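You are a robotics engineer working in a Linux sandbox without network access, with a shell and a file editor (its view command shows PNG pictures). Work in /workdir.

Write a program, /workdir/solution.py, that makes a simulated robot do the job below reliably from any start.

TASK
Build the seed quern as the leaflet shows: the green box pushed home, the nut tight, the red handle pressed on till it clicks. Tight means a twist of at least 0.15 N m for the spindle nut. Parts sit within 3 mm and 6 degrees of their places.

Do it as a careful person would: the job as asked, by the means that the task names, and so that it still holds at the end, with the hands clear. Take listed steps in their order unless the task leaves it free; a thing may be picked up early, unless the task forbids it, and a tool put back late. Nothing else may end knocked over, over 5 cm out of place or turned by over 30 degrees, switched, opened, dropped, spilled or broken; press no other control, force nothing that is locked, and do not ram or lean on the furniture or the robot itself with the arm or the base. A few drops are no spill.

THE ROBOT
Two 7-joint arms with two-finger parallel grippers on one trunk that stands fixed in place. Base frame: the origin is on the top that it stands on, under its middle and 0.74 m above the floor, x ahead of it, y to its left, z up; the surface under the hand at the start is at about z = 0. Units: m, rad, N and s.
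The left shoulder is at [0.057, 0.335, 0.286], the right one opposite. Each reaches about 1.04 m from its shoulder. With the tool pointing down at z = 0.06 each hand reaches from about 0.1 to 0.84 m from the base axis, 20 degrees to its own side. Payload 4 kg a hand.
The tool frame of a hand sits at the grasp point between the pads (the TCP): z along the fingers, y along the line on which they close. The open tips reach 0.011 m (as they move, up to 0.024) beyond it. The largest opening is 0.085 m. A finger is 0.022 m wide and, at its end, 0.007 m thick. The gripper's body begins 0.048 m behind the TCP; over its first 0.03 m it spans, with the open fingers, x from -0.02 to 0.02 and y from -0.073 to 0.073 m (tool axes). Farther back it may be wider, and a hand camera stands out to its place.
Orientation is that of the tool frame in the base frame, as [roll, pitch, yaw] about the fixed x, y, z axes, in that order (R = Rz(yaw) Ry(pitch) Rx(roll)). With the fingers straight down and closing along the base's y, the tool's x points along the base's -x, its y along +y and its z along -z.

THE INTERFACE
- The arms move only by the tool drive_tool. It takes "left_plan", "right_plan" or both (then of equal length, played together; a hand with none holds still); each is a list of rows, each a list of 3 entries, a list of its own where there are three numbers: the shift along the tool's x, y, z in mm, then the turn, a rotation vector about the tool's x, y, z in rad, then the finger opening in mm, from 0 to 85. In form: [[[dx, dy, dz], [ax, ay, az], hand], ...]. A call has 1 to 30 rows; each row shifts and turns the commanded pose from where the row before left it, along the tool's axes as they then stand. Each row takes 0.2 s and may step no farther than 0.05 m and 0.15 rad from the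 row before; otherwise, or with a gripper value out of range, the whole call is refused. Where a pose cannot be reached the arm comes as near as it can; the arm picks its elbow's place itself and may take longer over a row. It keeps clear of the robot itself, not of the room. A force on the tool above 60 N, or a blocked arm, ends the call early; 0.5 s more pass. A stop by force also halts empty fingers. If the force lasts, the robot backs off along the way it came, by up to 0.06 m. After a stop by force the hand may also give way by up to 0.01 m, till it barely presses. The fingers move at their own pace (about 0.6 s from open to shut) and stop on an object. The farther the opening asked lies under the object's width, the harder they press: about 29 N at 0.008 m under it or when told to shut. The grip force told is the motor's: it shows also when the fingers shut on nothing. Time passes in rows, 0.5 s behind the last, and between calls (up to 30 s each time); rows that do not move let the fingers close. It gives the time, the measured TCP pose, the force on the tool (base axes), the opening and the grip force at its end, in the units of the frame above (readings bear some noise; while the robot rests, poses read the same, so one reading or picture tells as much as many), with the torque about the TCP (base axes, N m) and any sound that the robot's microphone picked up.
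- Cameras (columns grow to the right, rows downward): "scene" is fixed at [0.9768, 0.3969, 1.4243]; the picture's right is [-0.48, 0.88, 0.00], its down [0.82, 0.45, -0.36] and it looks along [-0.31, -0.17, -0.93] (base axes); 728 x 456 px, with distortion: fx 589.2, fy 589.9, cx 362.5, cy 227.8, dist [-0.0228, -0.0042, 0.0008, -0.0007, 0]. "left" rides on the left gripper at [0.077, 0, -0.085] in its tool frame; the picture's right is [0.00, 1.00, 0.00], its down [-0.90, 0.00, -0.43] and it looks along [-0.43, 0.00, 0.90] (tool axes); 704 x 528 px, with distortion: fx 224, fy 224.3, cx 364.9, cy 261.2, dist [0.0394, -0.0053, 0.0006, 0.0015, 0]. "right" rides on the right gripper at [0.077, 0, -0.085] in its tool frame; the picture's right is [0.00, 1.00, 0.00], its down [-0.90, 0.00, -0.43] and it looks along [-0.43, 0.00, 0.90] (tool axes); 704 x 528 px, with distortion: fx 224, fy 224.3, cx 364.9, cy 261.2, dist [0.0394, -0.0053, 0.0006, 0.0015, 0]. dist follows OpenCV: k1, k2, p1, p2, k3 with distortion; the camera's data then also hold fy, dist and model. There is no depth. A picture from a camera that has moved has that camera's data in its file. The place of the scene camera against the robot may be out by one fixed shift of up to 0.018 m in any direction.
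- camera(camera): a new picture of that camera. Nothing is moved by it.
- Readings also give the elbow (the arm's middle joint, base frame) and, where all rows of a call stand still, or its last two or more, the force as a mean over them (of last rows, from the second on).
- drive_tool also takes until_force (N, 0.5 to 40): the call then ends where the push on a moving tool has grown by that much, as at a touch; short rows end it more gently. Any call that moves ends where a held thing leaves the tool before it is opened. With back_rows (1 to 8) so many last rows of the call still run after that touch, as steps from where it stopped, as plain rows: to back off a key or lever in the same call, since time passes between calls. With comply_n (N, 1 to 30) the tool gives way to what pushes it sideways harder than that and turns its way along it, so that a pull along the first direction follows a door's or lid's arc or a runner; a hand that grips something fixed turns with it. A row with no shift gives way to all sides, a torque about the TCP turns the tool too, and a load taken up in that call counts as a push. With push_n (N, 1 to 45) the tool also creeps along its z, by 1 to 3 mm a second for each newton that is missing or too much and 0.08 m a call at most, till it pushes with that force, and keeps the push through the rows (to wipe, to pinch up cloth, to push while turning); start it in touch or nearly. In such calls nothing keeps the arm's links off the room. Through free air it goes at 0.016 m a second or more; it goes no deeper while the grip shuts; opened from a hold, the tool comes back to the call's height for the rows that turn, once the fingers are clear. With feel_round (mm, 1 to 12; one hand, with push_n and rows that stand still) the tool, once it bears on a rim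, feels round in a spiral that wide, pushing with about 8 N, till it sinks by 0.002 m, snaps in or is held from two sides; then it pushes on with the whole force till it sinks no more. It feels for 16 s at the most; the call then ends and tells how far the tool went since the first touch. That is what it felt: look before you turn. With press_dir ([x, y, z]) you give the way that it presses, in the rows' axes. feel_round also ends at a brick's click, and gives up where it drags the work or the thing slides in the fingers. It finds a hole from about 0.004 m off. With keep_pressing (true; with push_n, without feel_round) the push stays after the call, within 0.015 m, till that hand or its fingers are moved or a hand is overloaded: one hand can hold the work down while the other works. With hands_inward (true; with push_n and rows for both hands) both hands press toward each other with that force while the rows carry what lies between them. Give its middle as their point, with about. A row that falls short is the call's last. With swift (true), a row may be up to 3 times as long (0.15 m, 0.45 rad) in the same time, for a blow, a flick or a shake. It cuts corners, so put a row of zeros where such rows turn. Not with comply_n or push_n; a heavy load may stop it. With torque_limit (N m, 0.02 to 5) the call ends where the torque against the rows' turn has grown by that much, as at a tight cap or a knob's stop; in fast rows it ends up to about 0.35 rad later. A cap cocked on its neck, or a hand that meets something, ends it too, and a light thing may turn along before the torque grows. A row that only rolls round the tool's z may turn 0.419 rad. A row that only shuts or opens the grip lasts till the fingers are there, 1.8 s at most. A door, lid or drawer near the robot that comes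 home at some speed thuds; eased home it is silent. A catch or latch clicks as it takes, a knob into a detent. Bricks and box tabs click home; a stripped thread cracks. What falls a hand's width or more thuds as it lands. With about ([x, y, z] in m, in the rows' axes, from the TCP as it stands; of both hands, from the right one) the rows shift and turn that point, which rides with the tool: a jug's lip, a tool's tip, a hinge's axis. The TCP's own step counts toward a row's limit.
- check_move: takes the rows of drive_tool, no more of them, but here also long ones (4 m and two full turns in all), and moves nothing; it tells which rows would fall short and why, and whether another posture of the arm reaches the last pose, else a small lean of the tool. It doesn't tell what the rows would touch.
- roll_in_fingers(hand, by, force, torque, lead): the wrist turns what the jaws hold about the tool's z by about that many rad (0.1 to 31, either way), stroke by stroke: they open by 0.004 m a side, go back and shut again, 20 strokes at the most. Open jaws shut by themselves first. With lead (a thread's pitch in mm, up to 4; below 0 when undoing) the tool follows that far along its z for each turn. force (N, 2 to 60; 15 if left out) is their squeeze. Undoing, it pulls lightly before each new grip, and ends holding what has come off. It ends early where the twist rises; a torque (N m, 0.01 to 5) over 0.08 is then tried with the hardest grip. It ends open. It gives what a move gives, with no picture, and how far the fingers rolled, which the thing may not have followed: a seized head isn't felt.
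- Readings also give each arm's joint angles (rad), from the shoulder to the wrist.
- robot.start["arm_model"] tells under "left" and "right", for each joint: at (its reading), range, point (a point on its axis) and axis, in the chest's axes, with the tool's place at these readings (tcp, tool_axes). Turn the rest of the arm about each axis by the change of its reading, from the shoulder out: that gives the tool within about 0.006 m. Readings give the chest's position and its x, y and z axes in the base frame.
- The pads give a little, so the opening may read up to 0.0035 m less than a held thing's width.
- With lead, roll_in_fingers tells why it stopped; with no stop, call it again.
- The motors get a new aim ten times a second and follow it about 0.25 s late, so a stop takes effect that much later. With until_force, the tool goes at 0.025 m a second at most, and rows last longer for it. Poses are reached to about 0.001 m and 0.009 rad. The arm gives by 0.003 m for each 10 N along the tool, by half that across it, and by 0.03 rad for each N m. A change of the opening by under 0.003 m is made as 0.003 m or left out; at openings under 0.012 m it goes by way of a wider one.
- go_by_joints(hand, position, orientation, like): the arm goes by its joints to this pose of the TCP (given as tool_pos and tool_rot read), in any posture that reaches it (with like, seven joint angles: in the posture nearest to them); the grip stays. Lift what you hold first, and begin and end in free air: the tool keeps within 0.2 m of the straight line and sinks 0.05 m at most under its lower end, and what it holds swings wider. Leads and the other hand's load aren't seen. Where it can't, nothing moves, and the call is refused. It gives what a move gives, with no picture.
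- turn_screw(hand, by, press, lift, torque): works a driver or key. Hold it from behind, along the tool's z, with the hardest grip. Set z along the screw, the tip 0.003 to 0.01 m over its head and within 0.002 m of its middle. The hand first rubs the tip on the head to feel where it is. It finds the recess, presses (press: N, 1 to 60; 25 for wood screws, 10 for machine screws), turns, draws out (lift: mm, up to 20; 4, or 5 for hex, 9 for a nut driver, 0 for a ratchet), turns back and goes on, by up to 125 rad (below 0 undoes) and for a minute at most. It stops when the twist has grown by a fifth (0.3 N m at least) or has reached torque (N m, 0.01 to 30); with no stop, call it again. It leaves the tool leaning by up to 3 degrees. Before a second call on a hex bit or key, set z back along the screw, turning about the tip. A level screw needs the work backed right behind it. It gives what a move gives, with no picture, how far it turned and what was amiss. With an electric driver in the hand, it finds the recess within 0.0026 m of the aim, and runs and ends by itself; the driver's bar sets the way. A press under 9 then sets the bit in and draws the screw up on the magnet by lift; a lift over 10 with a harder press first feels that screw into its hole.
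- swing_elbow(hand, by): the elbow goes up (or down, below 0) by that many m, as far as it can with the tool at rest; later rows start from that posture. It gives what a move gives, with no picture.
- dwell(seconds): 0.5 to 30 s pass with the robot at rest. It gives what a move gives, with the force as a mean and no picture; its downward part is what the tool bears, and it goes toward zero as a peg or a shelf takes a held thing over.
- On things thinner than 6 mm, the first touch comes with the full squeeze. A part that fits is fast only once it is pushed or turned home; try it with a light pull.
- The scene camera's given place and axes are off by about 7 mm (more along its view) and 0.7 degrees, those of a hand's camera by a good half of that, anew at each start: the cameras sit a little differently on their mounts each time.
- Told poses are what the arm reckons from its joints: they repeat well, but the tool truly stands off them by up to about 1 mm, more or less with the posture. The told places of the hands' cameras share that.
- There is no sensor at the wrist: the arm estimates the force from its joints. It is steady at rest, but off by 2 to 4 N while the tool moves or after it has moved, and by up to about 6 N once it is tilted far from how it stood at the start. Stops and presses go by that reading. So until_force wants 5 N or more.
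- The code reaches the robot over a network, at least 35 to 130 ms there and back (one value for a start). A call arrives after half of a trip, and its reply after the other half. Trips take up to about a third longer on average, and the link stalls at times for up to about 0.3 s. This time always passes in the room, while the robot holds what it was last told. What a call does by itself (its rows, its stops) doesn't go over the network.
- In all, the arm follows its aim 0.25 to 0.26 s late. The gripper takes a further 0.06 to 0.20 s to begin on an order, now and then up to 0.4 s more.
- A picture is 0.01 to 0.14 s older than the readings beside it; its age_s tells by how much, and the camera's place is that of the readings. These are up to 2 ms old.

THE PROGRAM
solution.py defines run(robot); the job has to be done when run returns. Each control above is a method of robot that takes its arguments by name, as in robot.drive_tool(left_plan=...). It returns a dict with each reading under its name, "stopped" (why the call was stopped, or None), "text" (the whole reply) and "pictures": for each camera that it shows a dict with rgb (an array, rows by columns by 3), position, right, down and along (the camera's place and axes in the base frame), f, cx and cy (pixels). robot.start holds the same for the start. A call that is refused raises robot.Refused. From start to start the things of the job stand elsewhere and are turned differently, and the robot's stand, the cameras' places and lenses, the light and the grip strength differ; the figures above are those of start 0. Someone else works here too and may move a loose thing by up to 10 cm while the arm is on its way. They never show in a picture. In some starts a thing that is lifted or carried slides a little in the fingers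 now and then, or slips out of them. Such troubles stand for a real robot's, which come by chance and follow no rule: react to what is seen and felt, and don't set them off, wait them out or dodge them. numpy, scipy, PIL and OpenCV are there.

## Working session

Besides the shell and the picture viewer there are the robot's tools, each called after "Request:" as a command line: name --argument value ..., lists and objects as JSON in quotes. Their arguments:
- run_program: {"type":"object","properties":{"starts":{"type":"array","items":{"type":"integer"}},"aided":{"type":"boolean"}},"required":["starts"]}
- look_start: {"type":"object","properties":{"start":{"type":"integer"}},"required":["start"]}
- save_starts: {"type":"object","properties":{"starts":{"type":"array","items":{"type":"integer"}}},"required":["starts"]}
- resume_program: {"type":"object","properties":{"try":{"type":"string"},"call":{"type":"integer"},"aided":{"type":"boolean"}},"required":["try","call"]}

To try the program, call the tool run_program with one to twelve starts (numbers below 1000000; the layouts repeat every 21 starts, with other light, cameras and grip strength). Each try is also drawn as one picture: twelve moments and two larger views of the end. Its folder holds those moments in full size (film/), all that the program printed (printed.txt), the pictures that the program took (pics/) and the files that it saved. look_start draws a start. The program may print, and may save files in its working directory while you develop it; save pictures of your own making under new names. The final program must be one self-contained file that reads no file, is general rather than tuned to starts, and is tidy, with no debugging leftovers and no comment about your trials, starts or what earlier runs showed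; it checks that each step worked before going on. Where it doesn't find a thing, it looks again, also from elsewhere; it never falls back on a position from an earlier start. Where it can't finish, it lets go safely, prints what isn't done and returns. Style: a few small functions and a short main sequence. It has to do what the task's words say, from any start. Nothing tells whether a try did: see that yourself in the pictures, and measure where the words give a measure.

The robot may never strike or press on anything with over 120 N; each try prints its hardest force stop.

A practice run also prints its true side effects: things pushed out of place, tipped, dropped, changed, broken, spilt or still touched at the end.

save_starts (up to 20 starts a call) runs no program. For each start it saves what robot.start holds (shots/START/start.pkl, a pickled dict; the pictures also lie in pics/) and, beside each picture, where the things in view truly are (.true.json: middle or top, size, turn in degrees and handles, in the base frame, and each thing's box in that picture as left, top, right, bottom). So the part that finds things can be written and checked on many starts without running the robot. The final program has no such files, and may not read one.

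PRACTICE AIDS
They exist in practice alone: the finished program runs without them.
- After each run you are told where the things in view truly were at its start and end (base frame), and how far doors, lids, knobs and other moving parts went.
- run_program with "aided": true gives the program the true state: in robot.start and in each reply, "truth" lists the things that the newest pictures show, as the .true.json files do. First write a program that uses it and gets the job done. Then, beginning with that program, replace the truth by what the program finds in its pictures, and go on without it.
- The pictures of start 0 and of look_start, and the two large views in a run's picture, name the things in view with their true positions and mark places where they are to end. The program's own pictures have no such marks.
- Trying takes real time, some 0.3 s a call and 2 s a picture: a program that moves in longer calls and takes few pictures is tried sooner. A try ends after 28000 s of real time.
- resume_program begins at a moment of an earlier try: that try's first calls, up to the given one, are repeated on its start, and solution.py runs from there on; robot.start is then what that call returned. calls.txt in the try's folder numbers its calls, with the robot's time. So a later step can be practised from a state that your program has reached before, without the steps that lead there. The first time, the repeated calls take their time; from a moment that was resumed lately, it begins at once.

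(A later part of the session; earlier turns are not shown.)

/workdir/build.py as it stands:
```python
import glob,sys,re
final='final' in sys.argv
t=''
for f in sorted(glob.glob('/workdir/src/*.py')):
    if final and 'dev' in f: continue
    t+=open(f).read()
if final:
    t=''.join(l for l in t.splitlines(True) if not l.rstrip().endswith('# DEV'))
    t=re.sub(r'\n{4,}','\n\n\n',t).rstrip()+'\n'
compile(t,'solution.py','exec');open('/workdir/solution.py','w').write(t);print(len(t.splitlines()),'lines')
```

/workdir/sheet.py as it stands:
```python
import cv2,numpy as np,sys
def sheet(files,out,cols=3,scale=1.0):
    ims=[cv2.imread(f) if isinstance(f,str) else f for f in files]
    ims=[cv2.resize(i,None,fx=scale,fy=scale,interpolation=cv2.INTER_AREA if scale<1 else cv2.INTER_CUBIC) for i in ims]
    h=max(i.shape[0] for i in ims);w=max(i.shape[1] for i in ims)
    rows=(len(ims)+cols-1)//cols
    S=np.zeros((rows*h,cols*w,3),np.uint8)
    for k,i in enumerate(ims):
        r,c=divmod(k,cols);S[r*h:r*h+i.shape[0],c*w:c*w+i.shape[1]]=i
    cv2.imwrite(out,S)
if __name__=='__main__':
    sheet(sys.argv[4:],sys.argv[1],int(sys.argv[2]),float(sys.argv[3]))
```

Request:
run_program --starts '[116,120,119,1,2,3,4,5,6,7,8,9]' --aided true

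```text
start 116: the program ran to its end; ended at 1680 s after 718 calls; force stops 0; side effects: none; picture: runs/030_start116/film.png
truly, at the start (base frame, m): quern base middle [0.49, 0.032, 0.026], turned 89.0 degrees; pillar middle [0.681, -0.329, 0.036], turned -141.0 degrees; pillar middle [0.668, -0.004, 0.045], turned 73.0 degrees; pillar middle [0.591, -0.243, 0.045], turned -108.0 degrees; pillar middle [0.604, -0.175, 0.045], turned -146.0 degrees; meal scoop box middle [0.473, 0.192, 0.026], turned 102.0 degrees; quern deck middle [0.451, -0.202, 0.047], turned 89.0 degrees; bed stone middle [0.4, 0.361, 0.036], turned 142.0 degrees; runner stone middle [0.586, 0.372, 0.027], turned 27.0 degrees; hopper middle [0.674, 0.179, 0.031], turned 81.0 degrees; spindle nut middle [0.662, -0.232, 0.016], turned 105.0 degrees; turning handle middle [0.677, 0.101, 0.018], turned 67.0 degrees; seed quern parts board middle [0.51, 0.032, 0.011], turned 89.0 degrees; seed quern leaflet middle [0.182, -0.014, 0.133], turned 93.0 degrees
truly, at the end (base frame, m): quern base middle [0.49, 0.033, 0.026], turned 90.0 degrees; pillar middle [0.551, 0.108, 0.056], turned -170.0 degrees; pillar middle [0.43, -0.041, 0.056], turned 74.0 degrees; pillar middle [0.431, 0.109, 0.056], turned -64.0 degrees; pillar middle [0.55, -0.042, 0.056], turned -137.0 degrees; meal scoop box middle [0.497, 0.033, 0.048], turned 90.0 degrees; quern deck middle [0.49, 0.034, 0.119], turned 89.0 degrees; bed stone middle [0.49, 0.034, 0.119], turned 101.0 degrees; runner stone middle [0.491, 0.034, 0.129], turned 89.0 degrees; hopper middle [0.492, 0.035, 0.153], turned 57.0 degrees; spindle nut middle [0.49, 0.034, 0.152], turned -134.0 degrees; turning handle middle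 [0.491, 0.079, 0.165], turned -119.0 degrees; sponge middle [0.365, 0.705, 0.156]; coffee bean beaker middle [0.51, 0.8, 0.18], turned -90.0 degrees
Trouble: DROP pillar at [560.0, 48.0, 97.0]
Trouble: DROP pillar at [401.0, 128.0, 98.0]
Trouble: DROP pillar at [465.0, 22.0, 83.0]
Trouble: DROP pillar at [426.0, 78.0, 99.0]
Trouble: the pillar slipped out of the fingers
Trouble: the pillar slipped out of the fingers
Trouble: the pillar slipped out of the fingers
The quern is built.
151/50 TROUBLE DROP pillar at [560.0, 48.0, 97.0]
252/94 SLID
256/95 TROUBLE DROP pillar at [401.0, 128.0, 98.0]
358/140 TROUBLE DROP pillar at [465.0, 22.0, 83.0]
491/197 TROUBLE DROP pillar at [426.0, 78.0, 99.0]
692/276 SLID
775/335 TROUBLE the pillar slipped out of the fingers
889/391 TROUBLE the pillar slipped out of the fingers

start 120: the program ran to its end; ended at 1352 s after 580 calls; force stops 0; side effects: none; picture: runs/030_start120/film.png
truly, at the start (base frame, m): quern base middle [0.484, 0.034, 0.026], turned 90.0 degrees; pillar middle [0.685, 0.216, 0.036], turned 175.0 degrees; pillar middle [0.666, -0.107, 0.045], turned 2.0 degrees; pillar middle [0.686, 0.062, 0.036], turned -94.0 degrees; pillar middle [0.669, -0.34, 0.045], turned -35.0 degrees; meal scoop box middle [0.447, 0.194, 0.026], turned 90.0 degrees; quern deck middle [0.45, -0.201, 0.047], turned 90.0 degrees; bed stone middle [0.417, 0.342, 0.036], turned -127.0 degrees; runner stone middle [0.592, 0.312, 0.027], turned -13.0 degrees; hopper middle [0.609, 0.199, 0.031], turned 90.0 degrees; spindle nut middle [0.533, -0.329, 0.016], turned 82.0 degrees; turning handle middle [0.625, 0.019, 0.018], turned -117.0 degrees; seed quern parts board middle [0.504, 0.034, 0.011],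 turned 90.0 degrees; seed quern leaflet middle [0.181, 0.054, 0.133], turned 95.0 degrees
truly, at the end (base frame, m): quern base middle [0.484, 0.034, 0.026], turned 90.0 degrees; pillar middle [0.545, 0.109, 0.056], turned 159.0 degrees; pillar middle [0.424, -0.04, 0.056], turned 20.0 degrees; pillar middle [0.544, -0.04, 0.056], turned 6.0 degrees; meal scoop box middle [0.491, 0.034, 0.048], turned 90.0 degrees; quern deck middle [0.484, 0.035, 0.119], turned 90.0 degrees; bed stone middle [0.484, 0.036, 0.119], turned -161.0 degrees; runner stone middle [0.484, 0.036, 0.129], turned 90.0 degrees; hopper middle [0.484, 0.036, 0.153], turned 69.0 degrees; spindle nut middle [0.484, 0.035, 0.152], turned 20.0 degrees; turning handle middle [0.484, 0.081, 0.165], turned -43.0 degrees; sponge middle [0.365, 0.705, 0.156]; coffee bean beaker middle [0.51, 0.8, 0.18], turned -90.0 degrees
Trouble: DROP deck at [448.0, -163.0, 154.0]
Trouble: DROP nut at [486.0, 35.0, 173.0]
Trouble: DROP handle at [451.0, 70.0, 235.0]
Trouble: DROP handle at [423.0, -88.0, 124.0]
The quern is built.
216/93 SLID
292/141 TROUBLE DROP deck at [448.0, -163.0, 154.0]
636/313 TROUBLE DROP nut at [486.0, 35.0, 173.0]
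996/419 TROUBLE DROP handle at [451.0, 70.0, 235.0]
1133/472 TROUBLE DROP handle at [423.0, -88.0, 124.0]
1289/549 SLID

start 119: the program ran to its end; ended at 1324 s after 576 calls; force stops 0; side effects: none; picture: runs/030_start119/film.png
truly, at the start (base frame, m): quern base middle [0.486, 0.047, 0.026], turned 90.0 degrees; pillar middle [0.547, -0.172, 0.045], turned -67.0 degrees; pillar middle [0.381, -0.088, 0.045], turned 8.0 degrees; pillar middle [0.44, -0.147, 0.045], turned 137.0 degrees; pillar middle [0.657, -0.249, 0.045], turned -176.0 degrees; meal scoop box middle [0.45, 0.207, 0.026], turned 90.0 degrees; quern deck middle [0.491, -0.293, 0.047], turned 7.0 degrees; bed stone middle [0.404, 0.391, 0.036], turned -133.0 degrees; runner stone middle [0.567, 0.327, 0.027], turned 90.0 degrees; hopper middle [0.69, 0.228, 0.028], turned -25.0 degrees; spindle nut middle [0.671, 0.139, 0.016], turned 108.0 degrees; turning handle middle [0.652, 0.37, 0.018], turned 64.0 degrees; seed quern parts board middle [0.506, 0.047, 0.011], turned 90.0 degrees; seed quern leaflet middle [0.181, -0.02, 0.133], turned 93.0 degrees
truly, at the end (base frame, m): quern base middle [0.486, 0.047, 0.026], turned 90.0 degrees; pillar middle [0.426, 0.123, 0.056], turned 8.0 degrees; pillar middle [0.425, -0.027, 0.056], turned 10.0 degrees; pillar middle [0.545, -0.028, 0.056], turned 138.0 degrees; pillar middle [0.546, 0.122, 0.056], turned 94.0 degrees; meal scoop box middle [0.493, 0.047, 0.048], turned 90.0 degrees; quern deck middle [0.486, 0.048, 0.119], turned 89.0 degrees; bed stone middle [0.485, 0.048, 0.119], turned -172.0 degrees; runner stone middle [0.485, 0.048, 0.129], turned 89.0 degrees; hopper middle [0.485, 0.048, 0.153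], turned -44.0 degrees; spindle nut middle [0.486, 0.048, 0.152], turned 180.0 degrees; turning handle middle [0.486, 0.093, 0.165], turned -150.0 degrees; sponge middle [0.365, 0.705, 0.156]; coffee bean beaker middle [0.51, 0.8, 0.18], turned -90.0 degrees; seed quern parts board middle [0.506, 0.047, 0.011], turned 90.0 degrees
Trouble: DROP pillar at [458.0, -24.0, 130.0]
Trouble: DROP pillar at [583.0, -84.0, 91.0]
Trouble: DROP pillar at [514.0, -56.0, 124.0]
Trouble: DROP pillar at [492.0, -49.0, 72.0]
Trouble: the bed stone has been moved
The quern is built.
193/85 TROUBLE DROP pillar at [458.0, -24.0, 130.0]
354/164 TROUBLE DROP pillar at [583.0, -84.0, 91.0]
455/209 TROUBLE DROP pillar at [514.0, -56.0, 124.0]
551/253 TROUBLE DROP pillar at [492.0, -49.0, 72.0]
824/391 TROUBLE the bed stone has been moved

start 1: the program ran to its end; ended at 3360 s after 1518 calls; force stops 0; side effects: none; picture: runs/030_start1/film.png
truly, at the start (base frame, m): quern base middle [0.497, -0.009, 0.026], turned 91.0 degrees; pillar middle [0.624, -0.044, 0.045], turned -145.0 degrees; pillar middle [0.681, -0.383, 0.045], turned -10.0 degrees; pillar middle [0.627, -0.087, 0.045], turned 80.0 degrees; pillar middle [0.601, -0.326, 0.045], turned -142.0 degrees; meal scoop box middle [0.457, 0.15, 0.026], turned 91.0 degrees; quern deck middle [0.45, -0.295, 0.047], turned 90.0 degrees; bed stone middle [0.393, 0.299, 0.036], turned 3.0 degrees; runner stone middle [0.57, 0.369, 0.027], turned -41.0 degrees; hopper middle [0.636, 0.196, 0.031], turned -140.0 degrees; spindle nut middle [0.678, -0.058, 0.016], turned -134.0 degrees; turning handle middle [0.623, 0.122, 0.018], turned -80.0 degrees; seed quern leaflet middle [0.203, 0.042, 0.133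], turned 93.0 degrees; seed quern parts board middle [0.517, -0.008, 0.011], turned 91.0 degrees
truly, at the end (base frame, m): quern base middle [0.496, -0.009, 0.026], turned 92.0 degrees; pillar middle [0.435, 0.064, 0.056], turned -144.0 degrees; pillar middle [0.554, 0.068, 0.056], turned 56.0 degrees; pillar middle [0.439, -0.085, 0.056], turned 96.0 degrees; pillar middle [0.559, -0.082, 0.056], turned -109.0 degrees; meal scoop box middle [0.504, -0.009, 0.048], turned 91.0 degrees; quern deck middle [0.496, -0.008, 0.119], turned 92.0 degrees; bed stone middle [0.43, 0.214, 0.038], turned 19.0 degrees; runner stone middle [0.57, 0.369, 0.027], turned -41.0 degrees; hopper middle [0.636, 0.196, 0.031], turned -140.0 degrees; spindle nut middle [0.678, -0.058, 0.016], turned -134.0 degrees; turning handle middle [0.621, 0.122, 0.018], turned -167.0 degrees; sponge middle [0.365, 0.655, 0.156]
Trouble: DROP pillar at [594.0, -168.0, 82.0]
Trouble: DROP deck at [447.0, -178.0, 156.0]
Trouble: DROP bed stone at [439.0, 77.0, 153.0]
Trouble: the bed stone is not to be found
Trouble: the bed stone is not to be found
Trouble: the bed stone is not to be found
Trouble: the bed stone is not to be found
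Trouble: the bed stone is not to be found
Trouble: the bed stone is not to be found
Trouble: the bed stone is not to be found
Trouble: the bed stone is not to be found
Trouble: the bed stone is not to be found
Not done: bed stone, runner, nut, hopper, handle
225/105 TROUBLE DROP pillar at [594.0, -168.0, 82.0]
411/198 TROUBLE DROP deck at [447.0, -178.0, 156.0]
640/307 TROUBLE DROP bed stone at [439.0, 77.0, 153.0]
940/442 TROUBLE the bed stone is not to be found
1248/577 TROUBLE the bed stone is not to be found
1554/711 TROUBLE the bed stone is not to be found
1850/845 TROUBLE the bed stone is not to be found
2156/979 TROUBLE the bed stone is not to be found

start 2: the program ran to its end; ended at 1349 s after 571 calls; force stops 0; side effects: none; picture: runs/030_start2/film.png
truly, at the start (base frame, m): quern base middle [0.49, 0.014, 0.026], turned 90.0 degrees; pillar middle [0.475, -0.348, 0.045], turned 20.0 degrees; pillar middle [0.378, -0.092, 0.045], turned -127.0 degrees; pillar middle [0.614, -0.398, 0.045], turned 3.0 degrees; pillar middle [0.536, -0.36, 0.045], turned -177.0 degrees; meal scoop box middle [0.435, 0.199, 0.026], turned -133.0 degrees; quern deck middle [0.457, -0.221, 0.047], turned 90.0 degrees; bed stone middle [0.417, 0.359, 0.036], turned 165.0 degrees; runner stone middle [0.563, 0.389, 0.027], turned 93.0 degrees; hopper middle [0.614, 0.18, 0.031], turned 90.0 degrees; spindle nut middle [0.685, -0.141, 0.014], turned -180.0 degrees; turning handle middle [0.381, -0.042, 0.018], turned 96.0 degrees; seed quern parts board middle [0.51, 0.014, 0.011], turned 90.0 degrees; seed quern leaflet middle [0.194, 0.028, 0.133], turned 93.0 degrees
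truly, at the end (base frame, m): quern base middle [0.49, 0.015, 0.026], turned 91.0 degrees; pillar middle [0.429, 0.089, 0.056], turned -20.0 degrees; pillar middle [0.431, -0.061, 0.056], turned -124.0 degrees; pillar middle [0.549, 0.091, 0.056], turned 59.0 degrees; pillar middle [0.551, -0.059, 0.056], turned -138.0 degrees; meal scoop box middle [0.497, 0.015, 0.048], turned 91.0 degrees; quern deck middle [0.49, 0.015, 0.119], turned 91.0 degrees; bed stone middle [0.49, 0.015, 0.119], turned 116.0 degrees; runner stone middle [0.491, 0.016, 0.129], turned 91.0 degrees; hopper middle [0.491, 0.015, 0.153], turned 56.0 degrees; spindle nut middle [0.49, 0.015, 0.152], turned -74.0 degrees; turning handle middle [0.49, 0.061, 0.165], turned -119.0 degrees; sponge middle [0.365, 0.655, 0.156]
Trouble: DROP pillar at [451.0, -231.0, 145.0]
Trouble: DROP pillar at [478.0, -187.0, 115.0]
Trouble: DROP pillar at [460.0, -35.0, 140.0]
Trouble: DROP pillar at [524.0, -42.0, 75.0]
The quern is built.
179/69 TROUBLE DROP pillar at [451.0, -231.0, 145.0]
285/114 TROUBLE DROP pillar at [478.0, -187.0, 115.0]
394/160 TROUBLE DROP pillar at [460.0, -35.0, 140.0]
494/204 TROUBLE DROP pillar at [524.0, -42.0, 75.0]

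start 3: the program ran to its end; ended at 1503 s after 617 calls; force stops 0; side effects: none; picture: runs/030_start3/film.png
truly, at the start (base frame, m): quern base middle [0.467, -0.028, 0.026], turned -178.0 degrees; pillar middle [0.69, -0.317, 0.036], turned 66.0 degrees; pillar middle [0.586, -0.402, 0.045], turned -45.0 degrees; pillar middle [0.707, -0.379, 0.012], turned -66.0 degrees; pillar middle [0.481, -0.416, 0.045], turned -36.0 degrees; meal scoop box middle [0.45, 0.106, 0.026], turned 90.0 degrees; quern deck middle [0.49, -0.243, 0.047], turned 94.0 degrees; bed stone middle [0.432, 0.273, 0.036], turned -91.0 degrees; runner stone middle [0.586, 0.273, 0.027], turned -86.0 degrees; hopper middle [0.688, 0.113, 0.029], turned 18.0 degrees; spindle nut middle [0.655, -0.087, 0.016], turned 100.0 degrees; turning handle middle [0.576, 0.131, 0.018], turned 130.0 degrees; seed quern parts board middle [0.508, -0.053, 0.011], turned 90.0 degrees; seed quern leaflet middle [0.187, -0.031, 0.133], turned 93.0 degrees
truly, at the end (base frame, m): quern base middle [0.467, -0.028, 0.026], turned -178.0 degrees; pillar middle [0.39, 0.03, 0.056], turned 152.0 degrees; pillar middle [0.6, -0.367, 0.02], turned 159.0 degrees; pillar middle [0.707, -0.378, 0.012], turned -66.0 degrees; pillar middle [0.394, -0.09, 0.056], turned 25.0 degrees; meal scoop box middle [0.45, 0.106, 0.026], turned 90.0 degrees; quern deck middle [0.419, -0.374, 0.047], turned 78.0 degrees; bed stone middle [0.432, 0.273, 0.036], turned -91.0 degrees; runner stone middle [0.586, 0.273, 0.027], turned -86.0 degrees; hopper middle [0.688, 0.113, 0.029], turned 18.0 degrees; spindle nut middle [0.655, -0.087, 0.016], turned 100.0 degrees; turning handle middle [0.576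, 0.131, 0.018], turned 130.0 degrees; sponge middle [0.365, 0.605, 0.156]; coffee bean beaker middle [0.51, 0.7, 0.18], turned -90.0 degrees; seed quern parts board middle [0.508, -0.053, 0.011], turned 90.0 degrees
Trouble: DROP pillar at [606.0, -269.0, 81.0]
Trouble: the pillar slipped out of the fingers
Trouble: DROP pillar at [531.0, -218.0, 90.0]
Trouble: DROP pillar at [501.0, -202.0, 99.0]
Trouble: DROP pillar at [537.0, -336.0, 58.0]
Trouble: the pillar cannot be grasped
Trouble: the pillar cannot be grasped
Trouble: the pillar cannot be grasped
Trouble: the pillar cannot be grasped
Trouble: the pillar cannot be grasped
Trouble: the pillar cannot be grasped
Trouble: the pillar cannot be grasped
Not done: pillar, pillar, deck, box, bed stone, runner, nut, hopper, handle
155/53 TROUBLE DROP pillar at [606.0, -269.0, 81.0]
257/96 TROUBLE the pillar slipped out of the fingers
463/210 TROUBLE DROP pillar at [531.0, -218.0, 90.0]
573/254 TROUBLE DROP pillar at [501.0, -202.0, 99.0]
716/315 TROUBLE DROP pillar at [537.0, -336.0, 58.0]
872/380 TROUBLE the pillar cannot be grasped
971/418 TROUBLE the pillar cannot be grasped
1077/457 TROUBLE the pillar cannot be grasped

start 4: the program ran to its end; ended at 1754 s after 550 calls; force stops 0; side effects: none; picture: runs/030_start4/film.png
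truly, at the start (base frame, m): quern base middle [0.489, -0.061, 0.026], turned 90.0 degrees; pillar middle [0.689, -0.231, 0.036], turned 99.0 degrees; pillar middle [0.689, -0.067, 0.036], turned 143.0 degrees; pillar middle [0.673, -0.184, 0.045], turned -168.0 degrees; pillar middle [0.578, -0.413, 0.045], turned -4.0 degrees; meal scoop box middle [0.451, 0.099, 0.026], turned 90.0 degrees; quern deck middle [0.455, -0.296, 0.047], turned 90.0 degrees; bed stone middle [0.428, 0.315, 0.036], turned -99.0 degrees; runner stone middle [0.589, 0.267, 0.027], turned -71.0 degrees; hopper middle [0.593, 0.138, 0.031], turned 104.0 degrees; spindle nut middle [0.595, -0.22, 0.016], turned -168.0 degrees; turning handle middle [0.623, -0.053, 0.018], turned -104.0 degrees; seed quern leaflet middle [0.195, 0.021, 0.133], turned 93.0 degrees; seed quern parts board middle [0.509, -0.061, 0.011], turned 90.0 degrees
truly, at the end (base frame, m): quern base middle [0.489, -0.061, 0.026], turned 90.0 degrees; pillar middle [0.689, -0.231, 0.036], turned 99.0 degrees; pillar middle [0.429, -0.137, 0.056], turned 151.0 degrees; pillar middle [0.493, 0.048, 0.02], turned -82.0 degrees; pillar middle [0.578, -0.413, 0.045], turned -4.0 degrees; meal scoop box middle [0.398, 0.138, 0.026], turned 70.0 degrees; quern deck middle [0.455, -0.296, 0.047], turned 90.0 degrees; bed stone middle [0.428, 0.315, 0.036], turned -99.0 degrees; runner stone middle [0.589, 0.267, 0.027], turned -71.0 degrees; hopper middle [0.593, 0.138, 0.031], turned 104.0 degrees; spindle nut middle [0.595, -0.22, 0.016], turned -168.0 degrees; turning handle middle [0.626, -0.054, 0.018], turned -13.0 degrees; sponge middle [0.365, 0.605, 0.156]; coffee bean beaker middle [0.51, 0.7, 0.18], turned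 -90.0 degrees; seed quern parts board middle [0.509, -0.061, 0.011], turned 90.0 degrees
Trouble: DROP pillar at [568.0, -127.0, 90.0]
Trouble: DROP pillar at [432.0, 27.0, 99.0]
Trouble: the pillar cannot be grasped
Trouble: the pillar cannot be grasped
Trouble: the pillar cannot be grasped
Trouble: the pillar cannot be grasped
Trouble: the pillar cannot be grasped
Trouble: the pillar cannot be grasped
Trouble: the pillar cannot be grasped
Trouble: the pillar cannot be grasped
Trouble: the pillar cannot be grasped
Trouble: the pillar cannot be grasped
Not done: pillar, pillar, pillar, deck, box, bed stone, runner, nut, hopper, handle
170/65 TROUBLE DROP pillar at [568.0, -127.0, 90.0]
296/122 TROUBLE DROP pillar at [432.0, 27.0, 99.0]
490/188 TROUBLE the pillar cannot be grasped
629/227 TROUBLE the pillar cannot be grasped
768/267 TROUBLE the pillar cannot be grasped
906/307 TROUBLE the pillar cannot be grasped
1046/346 TROUBLE the pillar cannot be grasped
1187/386 TROUBLE the pillar cannot be grasped

start 5: the program ran to its end; ended at 1556 s after 644 calls; force stops 0; side effects: none; picture: runs/030_start5/film.png
truly, at the start (base frame, m): quern base middle [0.487, 0.014, 0.026], turned -5.0 degrees; pillar middle [0.683, -0.216, 0.036], turned -27.0 degrees; pillar middle [0.649, -0.076, 0.045], turned -178.0 degrees; pillar middle [0.571, -0.195, 0.023], turned -95.0 degrees; pillar middle [0.664, -0.018, 0.045], turned -72.0 degrees; meal scoop box middle [0.421, 0.179, 0.026], turned -88.0 degrees; quern deck middle [0.449, -0.253, 0.047], turned -173.0 degrees; bed stone middle [0.379, 0.356, 0.036], turned 102.0 degrees; runner stone middle [0.57, 0.408, 0.027], turned -160.0 degrees; hopper middle [0.61, 0.273, 0.031], turned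 -25.0 degrees; spindle nut middle [0.682, 0.043, 0.014], turned 81.0 degrees; turning handle middle [0.634, 0.192, 0.018], turned 178.0 degrees; seed quern parts board middle [0.508, 0.034, 0.011], turned 89.0 degrees; seed quern leaflet middle [0.19, 0.036, 0.133], turned 87.0 degrees
truly, at the end (base frame, m): quern base middle [0.488, 0.014, 0.026], turned -4.0 degrees; pillar middle [0.567, 0.069, 0.056], turned 8.0 degrees; pillar middle [0.409, -0.04, 0.056], turned -156.0 degrees; pillar middle [0.559, -0.051, 0.056], turned -172.0 degrees; pillar middle [0.418, 0.08, 0.056], turned 62.0 degrees; meal scoop box middle [0.487, 0.007, 0.048], turned -4.0 degrees; quern deck middle [0.488, 0.015, 0.119], turned 176.0 degrees; bed stone middle [0.487, 0.015, 0.119], turned 55.0 degrees; runner stone middle [0.487, 0.014, 0.129], turned -4.0 degrees; hopper middle [0.488, 0.014, 0.153], turned -64.0 degrees; spindle nut middle [0.488, 0.015, 0.152], turned 115.0 degrees; turning handle middle [0.532, 0.011, 0.165], turned -63.0 degrees; sponge middle [0.365, 0.705, 0.156]; coffee bean beaker middle [0.51, 0.8, 0.18], turned -90.0 degrees
Trouble: DROP pillar at [552.0, -40.0, 89.0]
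Trouble: DROP pillar at [498.0, -76.0, 90.0]
Trouble: the pillar has been moved
Trouble: DROP pillar at [522.0, 92.0, 72.0]
Trouble: DROP pillar at [498.0, -45.0, 100.0]
The quern is built.
146/45 TROUBLE DROP pillar at [552.0, -40.0, 89.0]
314/123 TROUBLE DROP pillar at [498.0, -76.0, 90.0]
470/195 TROUBLE the pillar has been moved
618/256 TROUBLE DROP pillar at [522.0, 92.0, 72.0]
789/327 TROUBLE DROP pillar at [498.0, -45.0, 100.0]

start 6: the program ran to its end; ended at 1828 s after 764 calls; force stops 0; side effects: none; picture: runs/030_start6/film.png
truly, at the start (base frame, m): quern base middle [0.5, -0.062, 0.026], turned 89.0 degrees; pillar middle [0.66, -0.02, 0.045], turned -132.0 degrees; pillar middle [0.609, -0.249, 0.045], turned -78.0 degrees; pillar middle [0.537, -0.387, 0.045], turned -160.0 degrees; pillar middle [0.552, -0.333, 0.045], turned -90.0 degrees; meal scoop box middle [0.466, 0.099, 0.026], turned 89.0 degrees; quern deck middle [0.411, -0.37, 0.047], turned -180.0 degrees; bed stone middle [0.429, 0.237, 0.036], turned -125.0 degrees; runner stone middle [0.583, 0.25, 0.027], turned 91.0 degrees; hopper middle [0.628, 0.101, 0.031], turned 89.0 degrees; spindle nut middle [0.457, -0.202, 0.016], turned -167.0 degrees; turning handle middle [0.69, -0.063, 0.018], turned 60.0 degrees; seed quern parts board middle [0.52, -0.062, 0.011], turned 89.0 degrees; seed quern leaflet middle [0.189, -0.032, 0.133], turned 87.0 degrees
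truly, at the end (base frame, m): quern base middle [0.5, -0.062, 0.026], turned 89.0 degrees; pillar middle [0.438, -0.135, 0.056], turned -95.0 degrees; pillar middle [0.558, -0.138, 0.056], turned -66.0 degrees; pillar middle [0.562, 0.012, 0.056], turned -171.0 degrees; pillar middle [0.441, 0.015, 0.056], turned -55.0 degrees; meal scoop box middle [0.507, -0.062, 0.048], turned 89.0 degrees; quern deck middle [0.499, -0.062, 0.119], turned 88.0 degrees; bed stone middle [0.5, -0.062, 0.119], turned -152.0 degrees; runner stone middle [0.5, -0.063, 0.129], turned 88.0 degrees; hopper middle [0.501, -0.063, 0.153], turned 62.0 degrees; spindle nut middle [0.499, -0.062, 0.152], turned -71.0 degrees; turning handle middle [0.502, -0.018, 0.165], turned 158.0 degrees; sponge middle [0.365, 0.605, 0.156]; coffee bean beaker middle [0.51, 0.7, 0.18], turned -90.0 degrees; seed quern parts board middle [0.52, -0.062, 0.011], turned 89.0 degrees
Trouble: DROP pillar at [527.0, -196.0, 82.0]
Trouble: DROP pillar at [492.0, -8.0, 99.0]
Trouble: DROP deck at [441.0, -184.0, 155.0]
Trouble: a pillar has been knocked out of its place
Trouble: DROP pillar at [463.0, -29.0, 122.0]
The quern is built.
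233/105 TROUBLE DROP pillar at [527.0, -196.0, 82.0]
372/164 TROUBLE DROP pillar at [492.0, -8.0, 99.0]
551/248 TROUBLE DROP deck at [441.0, -184.0, 155.0]
661/287 TROUBLE a pillar has been knocked out of its place
1126/479 TROUBLE DROP pillar at [463.0, -29.0, 122.0]

start 7: the program ran to its end; ended at 1675 s after 750 calls; force stops 0; side effects: none; picture: runs/030_start7/film.png
truly, at the start (base frame, m): quern base middle [0.452, -0.007, 0.026], turned 89.0 degrees; pillar middle [0.325, 0.033, 0.045], turned -94.0 degrees; pillar middle [0.614, 0.031, 0.045], turned 77.0 degrees; pillar middle [0.588, -0.475, 0.011], turned 170.0 degrees; pillar middle [0.636, -0.407, 0.045], turned -91.0 degrees; meal scoop box middle [0.417, 0.154, 0.026], turned 89.0 degrees; quern deck middle [0.435, -0.277, 0.047], turned 133.0 degrees; bed stone middle [0.357, 0.359, 0.036], turned 24.0 degrees; runner stone middle [0.512, 0.324, 0.027], turned 103.0 degrees; hopper middle [0.61, 0.148, 0.031], turned -156.0 degrees; spindle nut middle [0.31, -0.025, 0.016], turned -81.0 degrees; turning handle middle [0.627, -0.025, 0.018], turned -152.0 degrees; seed quern parts board middle [0.472, -0.007, 0.011], turned 89.0 degrees; seed quern leaflet middle [0.164, 0.045, 0.133], turned 91.0 degrees
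truly, at the end (base frame, m): quern base middle [0.452, -0.006, 0.026], turned 90.0 degrees; pillar middle [0.392, 0.07, 0.056], turned -79.0 degrees; pillar middle [0.392, -0.08, 0.056], turned 76.0 degrees; pillar middle [0.512, -0.081, 0.056], turned 123.0 degrees; pillar middle [0.513, 0.069, 0.056], turned 117.0 degrees; meal scoop box middle [0.459, -0.006, 0.048], turned 90.0 degrees; quern deck middle [0.452, -0.005, 0.119], turned 89.0 degrees; bed stone middle [0.452, -0.005, 0.119], turned -24.0 degrees; runner stone middle [0.452, -0.004, 0.129], turned 88.0 degrees; hopper middle [0.453, -0.005, 0.153], turned -178.0 degrees; spindle nut middle [0.452, -0.005, 0.152], turned -9.0 degrees; turning handle middle [0.454, 0.041, 0.165], turned -121.0 degrees; sponge middle [0.315, 0.655, 0.156]
Trouble: DROP pillar at [546.0, -254.0, 82.0]
Trouble: DROP pillar at [529.0, -216.0, 61.0]
Trouble: DROP pillar at [480.0, -30.0, 92.0]
Trouble: DROP pillar at [491.0, -71.0, 73.0]
Trouble: the pillar does not go onto its place
Trouble: the runner slipped out of the fingers
Trouble: the runner has been moved
The quern is built.
296/130 TROUBLE DROP pillar at [546.0, -254.0, 82.0]
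452/208 TROUBLE DROP pillar at [529.0, -216.0, 61.0]
590/269 TROUBLE DROP pillar at [480.0, -30.0, 92.0]
698/314 TROUBLE DROP pillar at [491.0, -71.0, 73.0]
863/400 TROUBLE the pillar does not go onto its place
1087/522 SLID
1120/541 TROUBLE the runner slipped out of the fingers
1210/580 TROUBLE the runner has been moved

start 8: the program ran to its end; ended at 2862 s after 1303 calls; force stops 0; side effects: none; picture: runs/030_start8/film.png
truly, at the start (base frame, m): quern base middle [0.455, 0.056, 0.026], turned 89.0 degrees; pillar middle [0.611, -0.063, 0.045], turned 19.0 degrees; pillar middle [0.334, -0.021, 0.045], turned -177.0 degrees; pillar middle [0.524, -0.28, 0.045], turned -155.0 degrees; pillar middle [0.637, -0.251, 0.045], turned -129.0 degrees; meal scoop box middle [0.421, 0.216, 0.026], turned 89.0 degrees; quern deck middle [0.373, -0.169, 0.047], turned 90.0 degrees; bed stone middle [0.378, 0.364, 0.036], turned 99.0 degrees; runner stone middle [0.54, 0.334, 0.027], turned 89.0 degrees; hopper middle [0.583, 0.218, 0.031], turned 89.0 degrees; spindle nut middle [0.632, -0.356, 0.016], turned 30.0 degrees; turning handle middle [0.326, 0.275, 0.018], turned 152.0 degrees; seed quern parts board middle [0.475, 0.055, 0.011], turned 89.0 degrees; seed quern leaflet middle [0.171, -0.018, 0.133], turned 89.0 degrees
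truly, at the end (base frame, m): quern base middle [0.454, 0.055, 0.026], turned 88.0 degrees; pillar middle [0.391, -0.018, 0.056], turned -35.0 degrees; pillar middle [0.396, 0.131, 0.056], turned -156.0 degrees; pillar middle [0.511, -0.022, 0.056], turned -76.0 degrees; pillar middle [0.516, 0.127, 0.056], turned -83.0 degrees; meal scoop box middle [0.461, 0.055, 0.048], turned 88.0 degrees; quern deck middle [0.454, 0.054, 0.119], turned 88.0 degrees; bed stone middle [0.454, 0.055, 0.12], turned 53.0 degrees; runner stone middle [0.46, 0.19, 0.065], turned 94.0 degrees; hopper middle [0.583, 0.218, 0.031], turned 89.0 degrees; spindle nut middle [0.632, -0.356, 0.016], turned 30.0 degrees; turning handle middle [0.327, 0.277, 0.018], turned 63.0 degrees; sponge middle [0.315, 0.705, 0.156]; seed quern parts board middle [0.475, 0.055, 0.011], turned 89.0 degrees
Trouble: DROP pillar at [492.0, -148.0, 65.0]
Trouble: DROP deck at [391.0, -71.0, 156.0]
Trouble: a pillar has been knocked out of its place
Trouble: the pillar does not go onto its place
Trouble: DROP deck at [439.0, -54.0, 155.0]
Trouble: a pillar has been knocked out of its place
Trouble: DROP pillar at [407.0, 26.0, 76.0]
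Trouble: the pillar does not go onto its place
Trouble: the runner slipped out of the fingers
Trouble: the runner is not to be found
Trouble: the runner is not to be found
Trouble: the runner is not to be found
Not done: runner, nut, hopper, handle
181/76 SLID
204/92 TROUBLE DROP pillar at [492.0, -148.0, 65.0]
315/140 SLID
416/199 TROUBLE DROP deck at [391.0, -71.0, 156.0]
527/239 TROUBLE a pillar has been knocked out of its place
730/343 TROUBLE the pillar does not go onto its place
847/405 TROUBLE DROP deck at [439.0, -54.0, 155.0]
955/445 TROUBLE a pillar has been knocked out of its place

start 9: the program ran to its end; ended at 1921 s after 743 calls; force stops 0; side effects: none; picture: runs/030_start9/film.png
truly, at the start (base frame, m): quern base middle [0.465, 0.034, 0.026], turned 23.0 degrees; pillar middle [0.639, -0.359, 0.045], turned 143.0 degrees; pillar middle [0.69, -0.116, 0.036], turned -13.0 degrees; pillar middle [0.569, -0.365, 0.045], turned 159.0 degrees; pillar middle [0.587, -0.228, 0.045], turned -178.0 degrees; meal scoop box middle [0.453, 0.205, 0.026], turned 90.0 degrees; quern deck middle [0.455, -0.19, 0.047], turned 90.0 degrees; bed stone middle [0.391, 0.332, 0.036], turned -94.0 degrees; runner stone middle [0.591, 0.383, 0.027], turned 95.0 degrees; hopper middle [0.615, 0.21, 0.031], turned 90.0 degrees; spindle nut middle [0.684, -0.01, 0.014], turned 163.0 degrees; turning handle middle [0.628, 0.012, 0.018], turned 41.0 degrees; seed quern parts board middle [0.51, 0.045, 0.011], turned 90.0 degrees; seed quern leaflet middle [0.189, 0.01, 0.133], turned 83.0 degrees
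truly, at the end (base frame, m): quern base middle [0.465, 0.034, 0.026], turned 23.0 degrees; pillar middle [0.557, 0.008, 0.056], turned -179.0 degrees; pillar middle [0.29, -0.172, 0.011], turned -166.0 degrees; pillar middle [0.51, 0.119, 0.056], turned -147.0 degrees; pillar middle [0.373, 0.06, 0.056], turned -130.0 degrees; meal scoop box middle [0.453, 0.205, 0.026], turned 90.0 degrees; quern deck middle [0.399, -0.315, 0.047], turned 57.0 degrees; bed stone middle [0.391, 0.332, 0.036], turned -94.0 degrees; runner stone middle [0.591, 0.383, 0.027], turned 95.0 degrees; hopper middle [0.615, 0.21, 0.031], turned 90.0 degrees; spindle nut middle [0.684, -0.01, 0.014], turned 162.0 degrees; turning handle middle [0.637, 0.109, 0.018], turned -103.0 degrees; seed quern parts board middle [0.51, 0.045, 0.011], turned 90.0 degrees
Trouble: DROP pillar at [553.0, -275.0, 75.0]
Trouble: DROP pillar at [489.0, -31.0, 148.0]
Trouble: the handle has been moved
Trouble: DROP deck at [447.0, -74.0, 155.0]
Trouble: a pillar has been knocked out of its place
Trouble: the pillar cannot be grasped
Trouble: DROP pillar at [434.0, -39.0, 99.0]
Trouble: the pillar cannot be grasped
Trouble: the pillar cannot be grasped
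Trouble: the pillar cannot be grasped
Trouble: the pillar cannot be grasped
Trouble: the pillar cannot be grasped
Not done: pillar, deck, box, bed stone, runner, nut, hopper, handle
201/84 TROUBLE DROP pillar at [553.0, -275.0, 75.0]
303/129 TROUBLE DROP pillar at [489.0, -31.0, 148.0]
490/226 TROUBLE the handle has been moved
615/281 TROUBLE DROP deck at [447.0, -74.0, 155.0]
732/322 TROUBLE a pillar has been knocked out of its place
1033/452 SLID
1133/473 TROUBLE the pillar cannot be grasped
1269/529 TROUBLE DROP pillar at [434.0, -39.0, 99.0]
```

```bash
cd /workdir
python3 - <<'E'
import cv2
from sheet import sheet
ims=[cv2.imread(f'runs/030_start{s}/film.png')[600:, :640] for s in (1,8,3,4,9)]
sheet(ims,'v/ends.png',2,1.0)
E
for s in 3 4 9; do echo == $s; grep -E "grasp|park|TROUBLE|examined" runs/030_start$s/log.txt | tail -8 | cut -c1-170; done
```

```text
== 3
1466/604 grasp NONE <pillar [588.5, -400.2, 20.4] yaw -22.2 tilt 90.2>
1466/604 grasp NONE <pillar [588.5, -400.2, 20.4] yaw -22.2 tilt 90.2>
1479/608 examined [0.55,0.52] <pillar [588.3, -400.1, 19.9] yaw -22.3 tilt 90.3> moved [-0.3,0.2,-0.5]
1479/608 grasp NONE <pillar [588.3, -400.1, 19.9] yaw -22.3 tilt 90.3>
1479/608 grasp NONE <pillar [588.3, -400.1, 19.9] yaw -22.3 tilt 90.3>
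1491/612 examined [0.53,0.54] <pillar [588.2, -399.9, 20.1] yaw -19.9 tilt 89.9> moved [0.1,0.1,0.4]
1491/612 grasp NONE <pillar [588.2, -399.9, 20.1] yaw -19.9 tilt 89.9>
1491/612 TROUBLE the pillar cannot be grasped
== 4
1696/537 grasp NONE <pillar [458.1, 43.7, 20.4] yaw -157.5 tilt 90.4>
1696/537 grasp NONE <pillar [458.1, 43.7, 20.4] yaw -157.5 tilt 90.4>
1719/541 examined [0.54,0.39] <pillar [458.0, 43.9, 20.2] yaw -151.3 tilt 90.2> moved [-0.1,0.2,-0.1]
1719/541 grasp NONE <pillar [458.0, 43.9, 20.2] yaw -151.3 tilt 90.2>
1719/541 grasp NONE <pillar [458.0, 43.9, 20.2] yaw -151.3 tilt 90.2>
1740/545 examined [0.4,0.52] <pillar [458.1, 43.7, 20.4] yaw -154.3 tilt 90.3> moved [0.1,-0.2,0.3]
1740/545 grasp NONE <pillar [458.1, 43.7, 20.4] yaw -154.3 tilt 90.3>
1740/545 TROUBLE the pillar cannot be grasped
== 9
1877/730 grasp NONE <pillar [298.0, -206.7, 10.9] yaw -142.1 tilt 90.2>
1877/730 grasp NONE <pillar [298.0, -206.7, 10.9] yaw -142.1 tilt 90.2>
1893/734 examined [0.48,0.36] <pillar [297.5, -206.6, 10.6] yaw -132.0 tilt 90.4> moved [-0.3,0.1,-0.4]
1893/734 grasp NONE <pillar [297.5, -206.6, 10.6] yaw -132.0 tilt 90.4>
1893/734 grasp NONE <pillar [297.5, -206.6, 10.6] yaw -132.0 tilt 90.4>
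1910/738 examined [0.35,0.45] <pillar [297.6, -206.7, 10.9] yaw -136.4 tilt 90.3> moved [0.2,-0.0,0.3]
1910/738 grasp NONE <pillar [297.6, -206.7, 10.9] yaw -136.4 tilt 90.3>
1910/738 TROUBLE the pillar cannot be grasped
```

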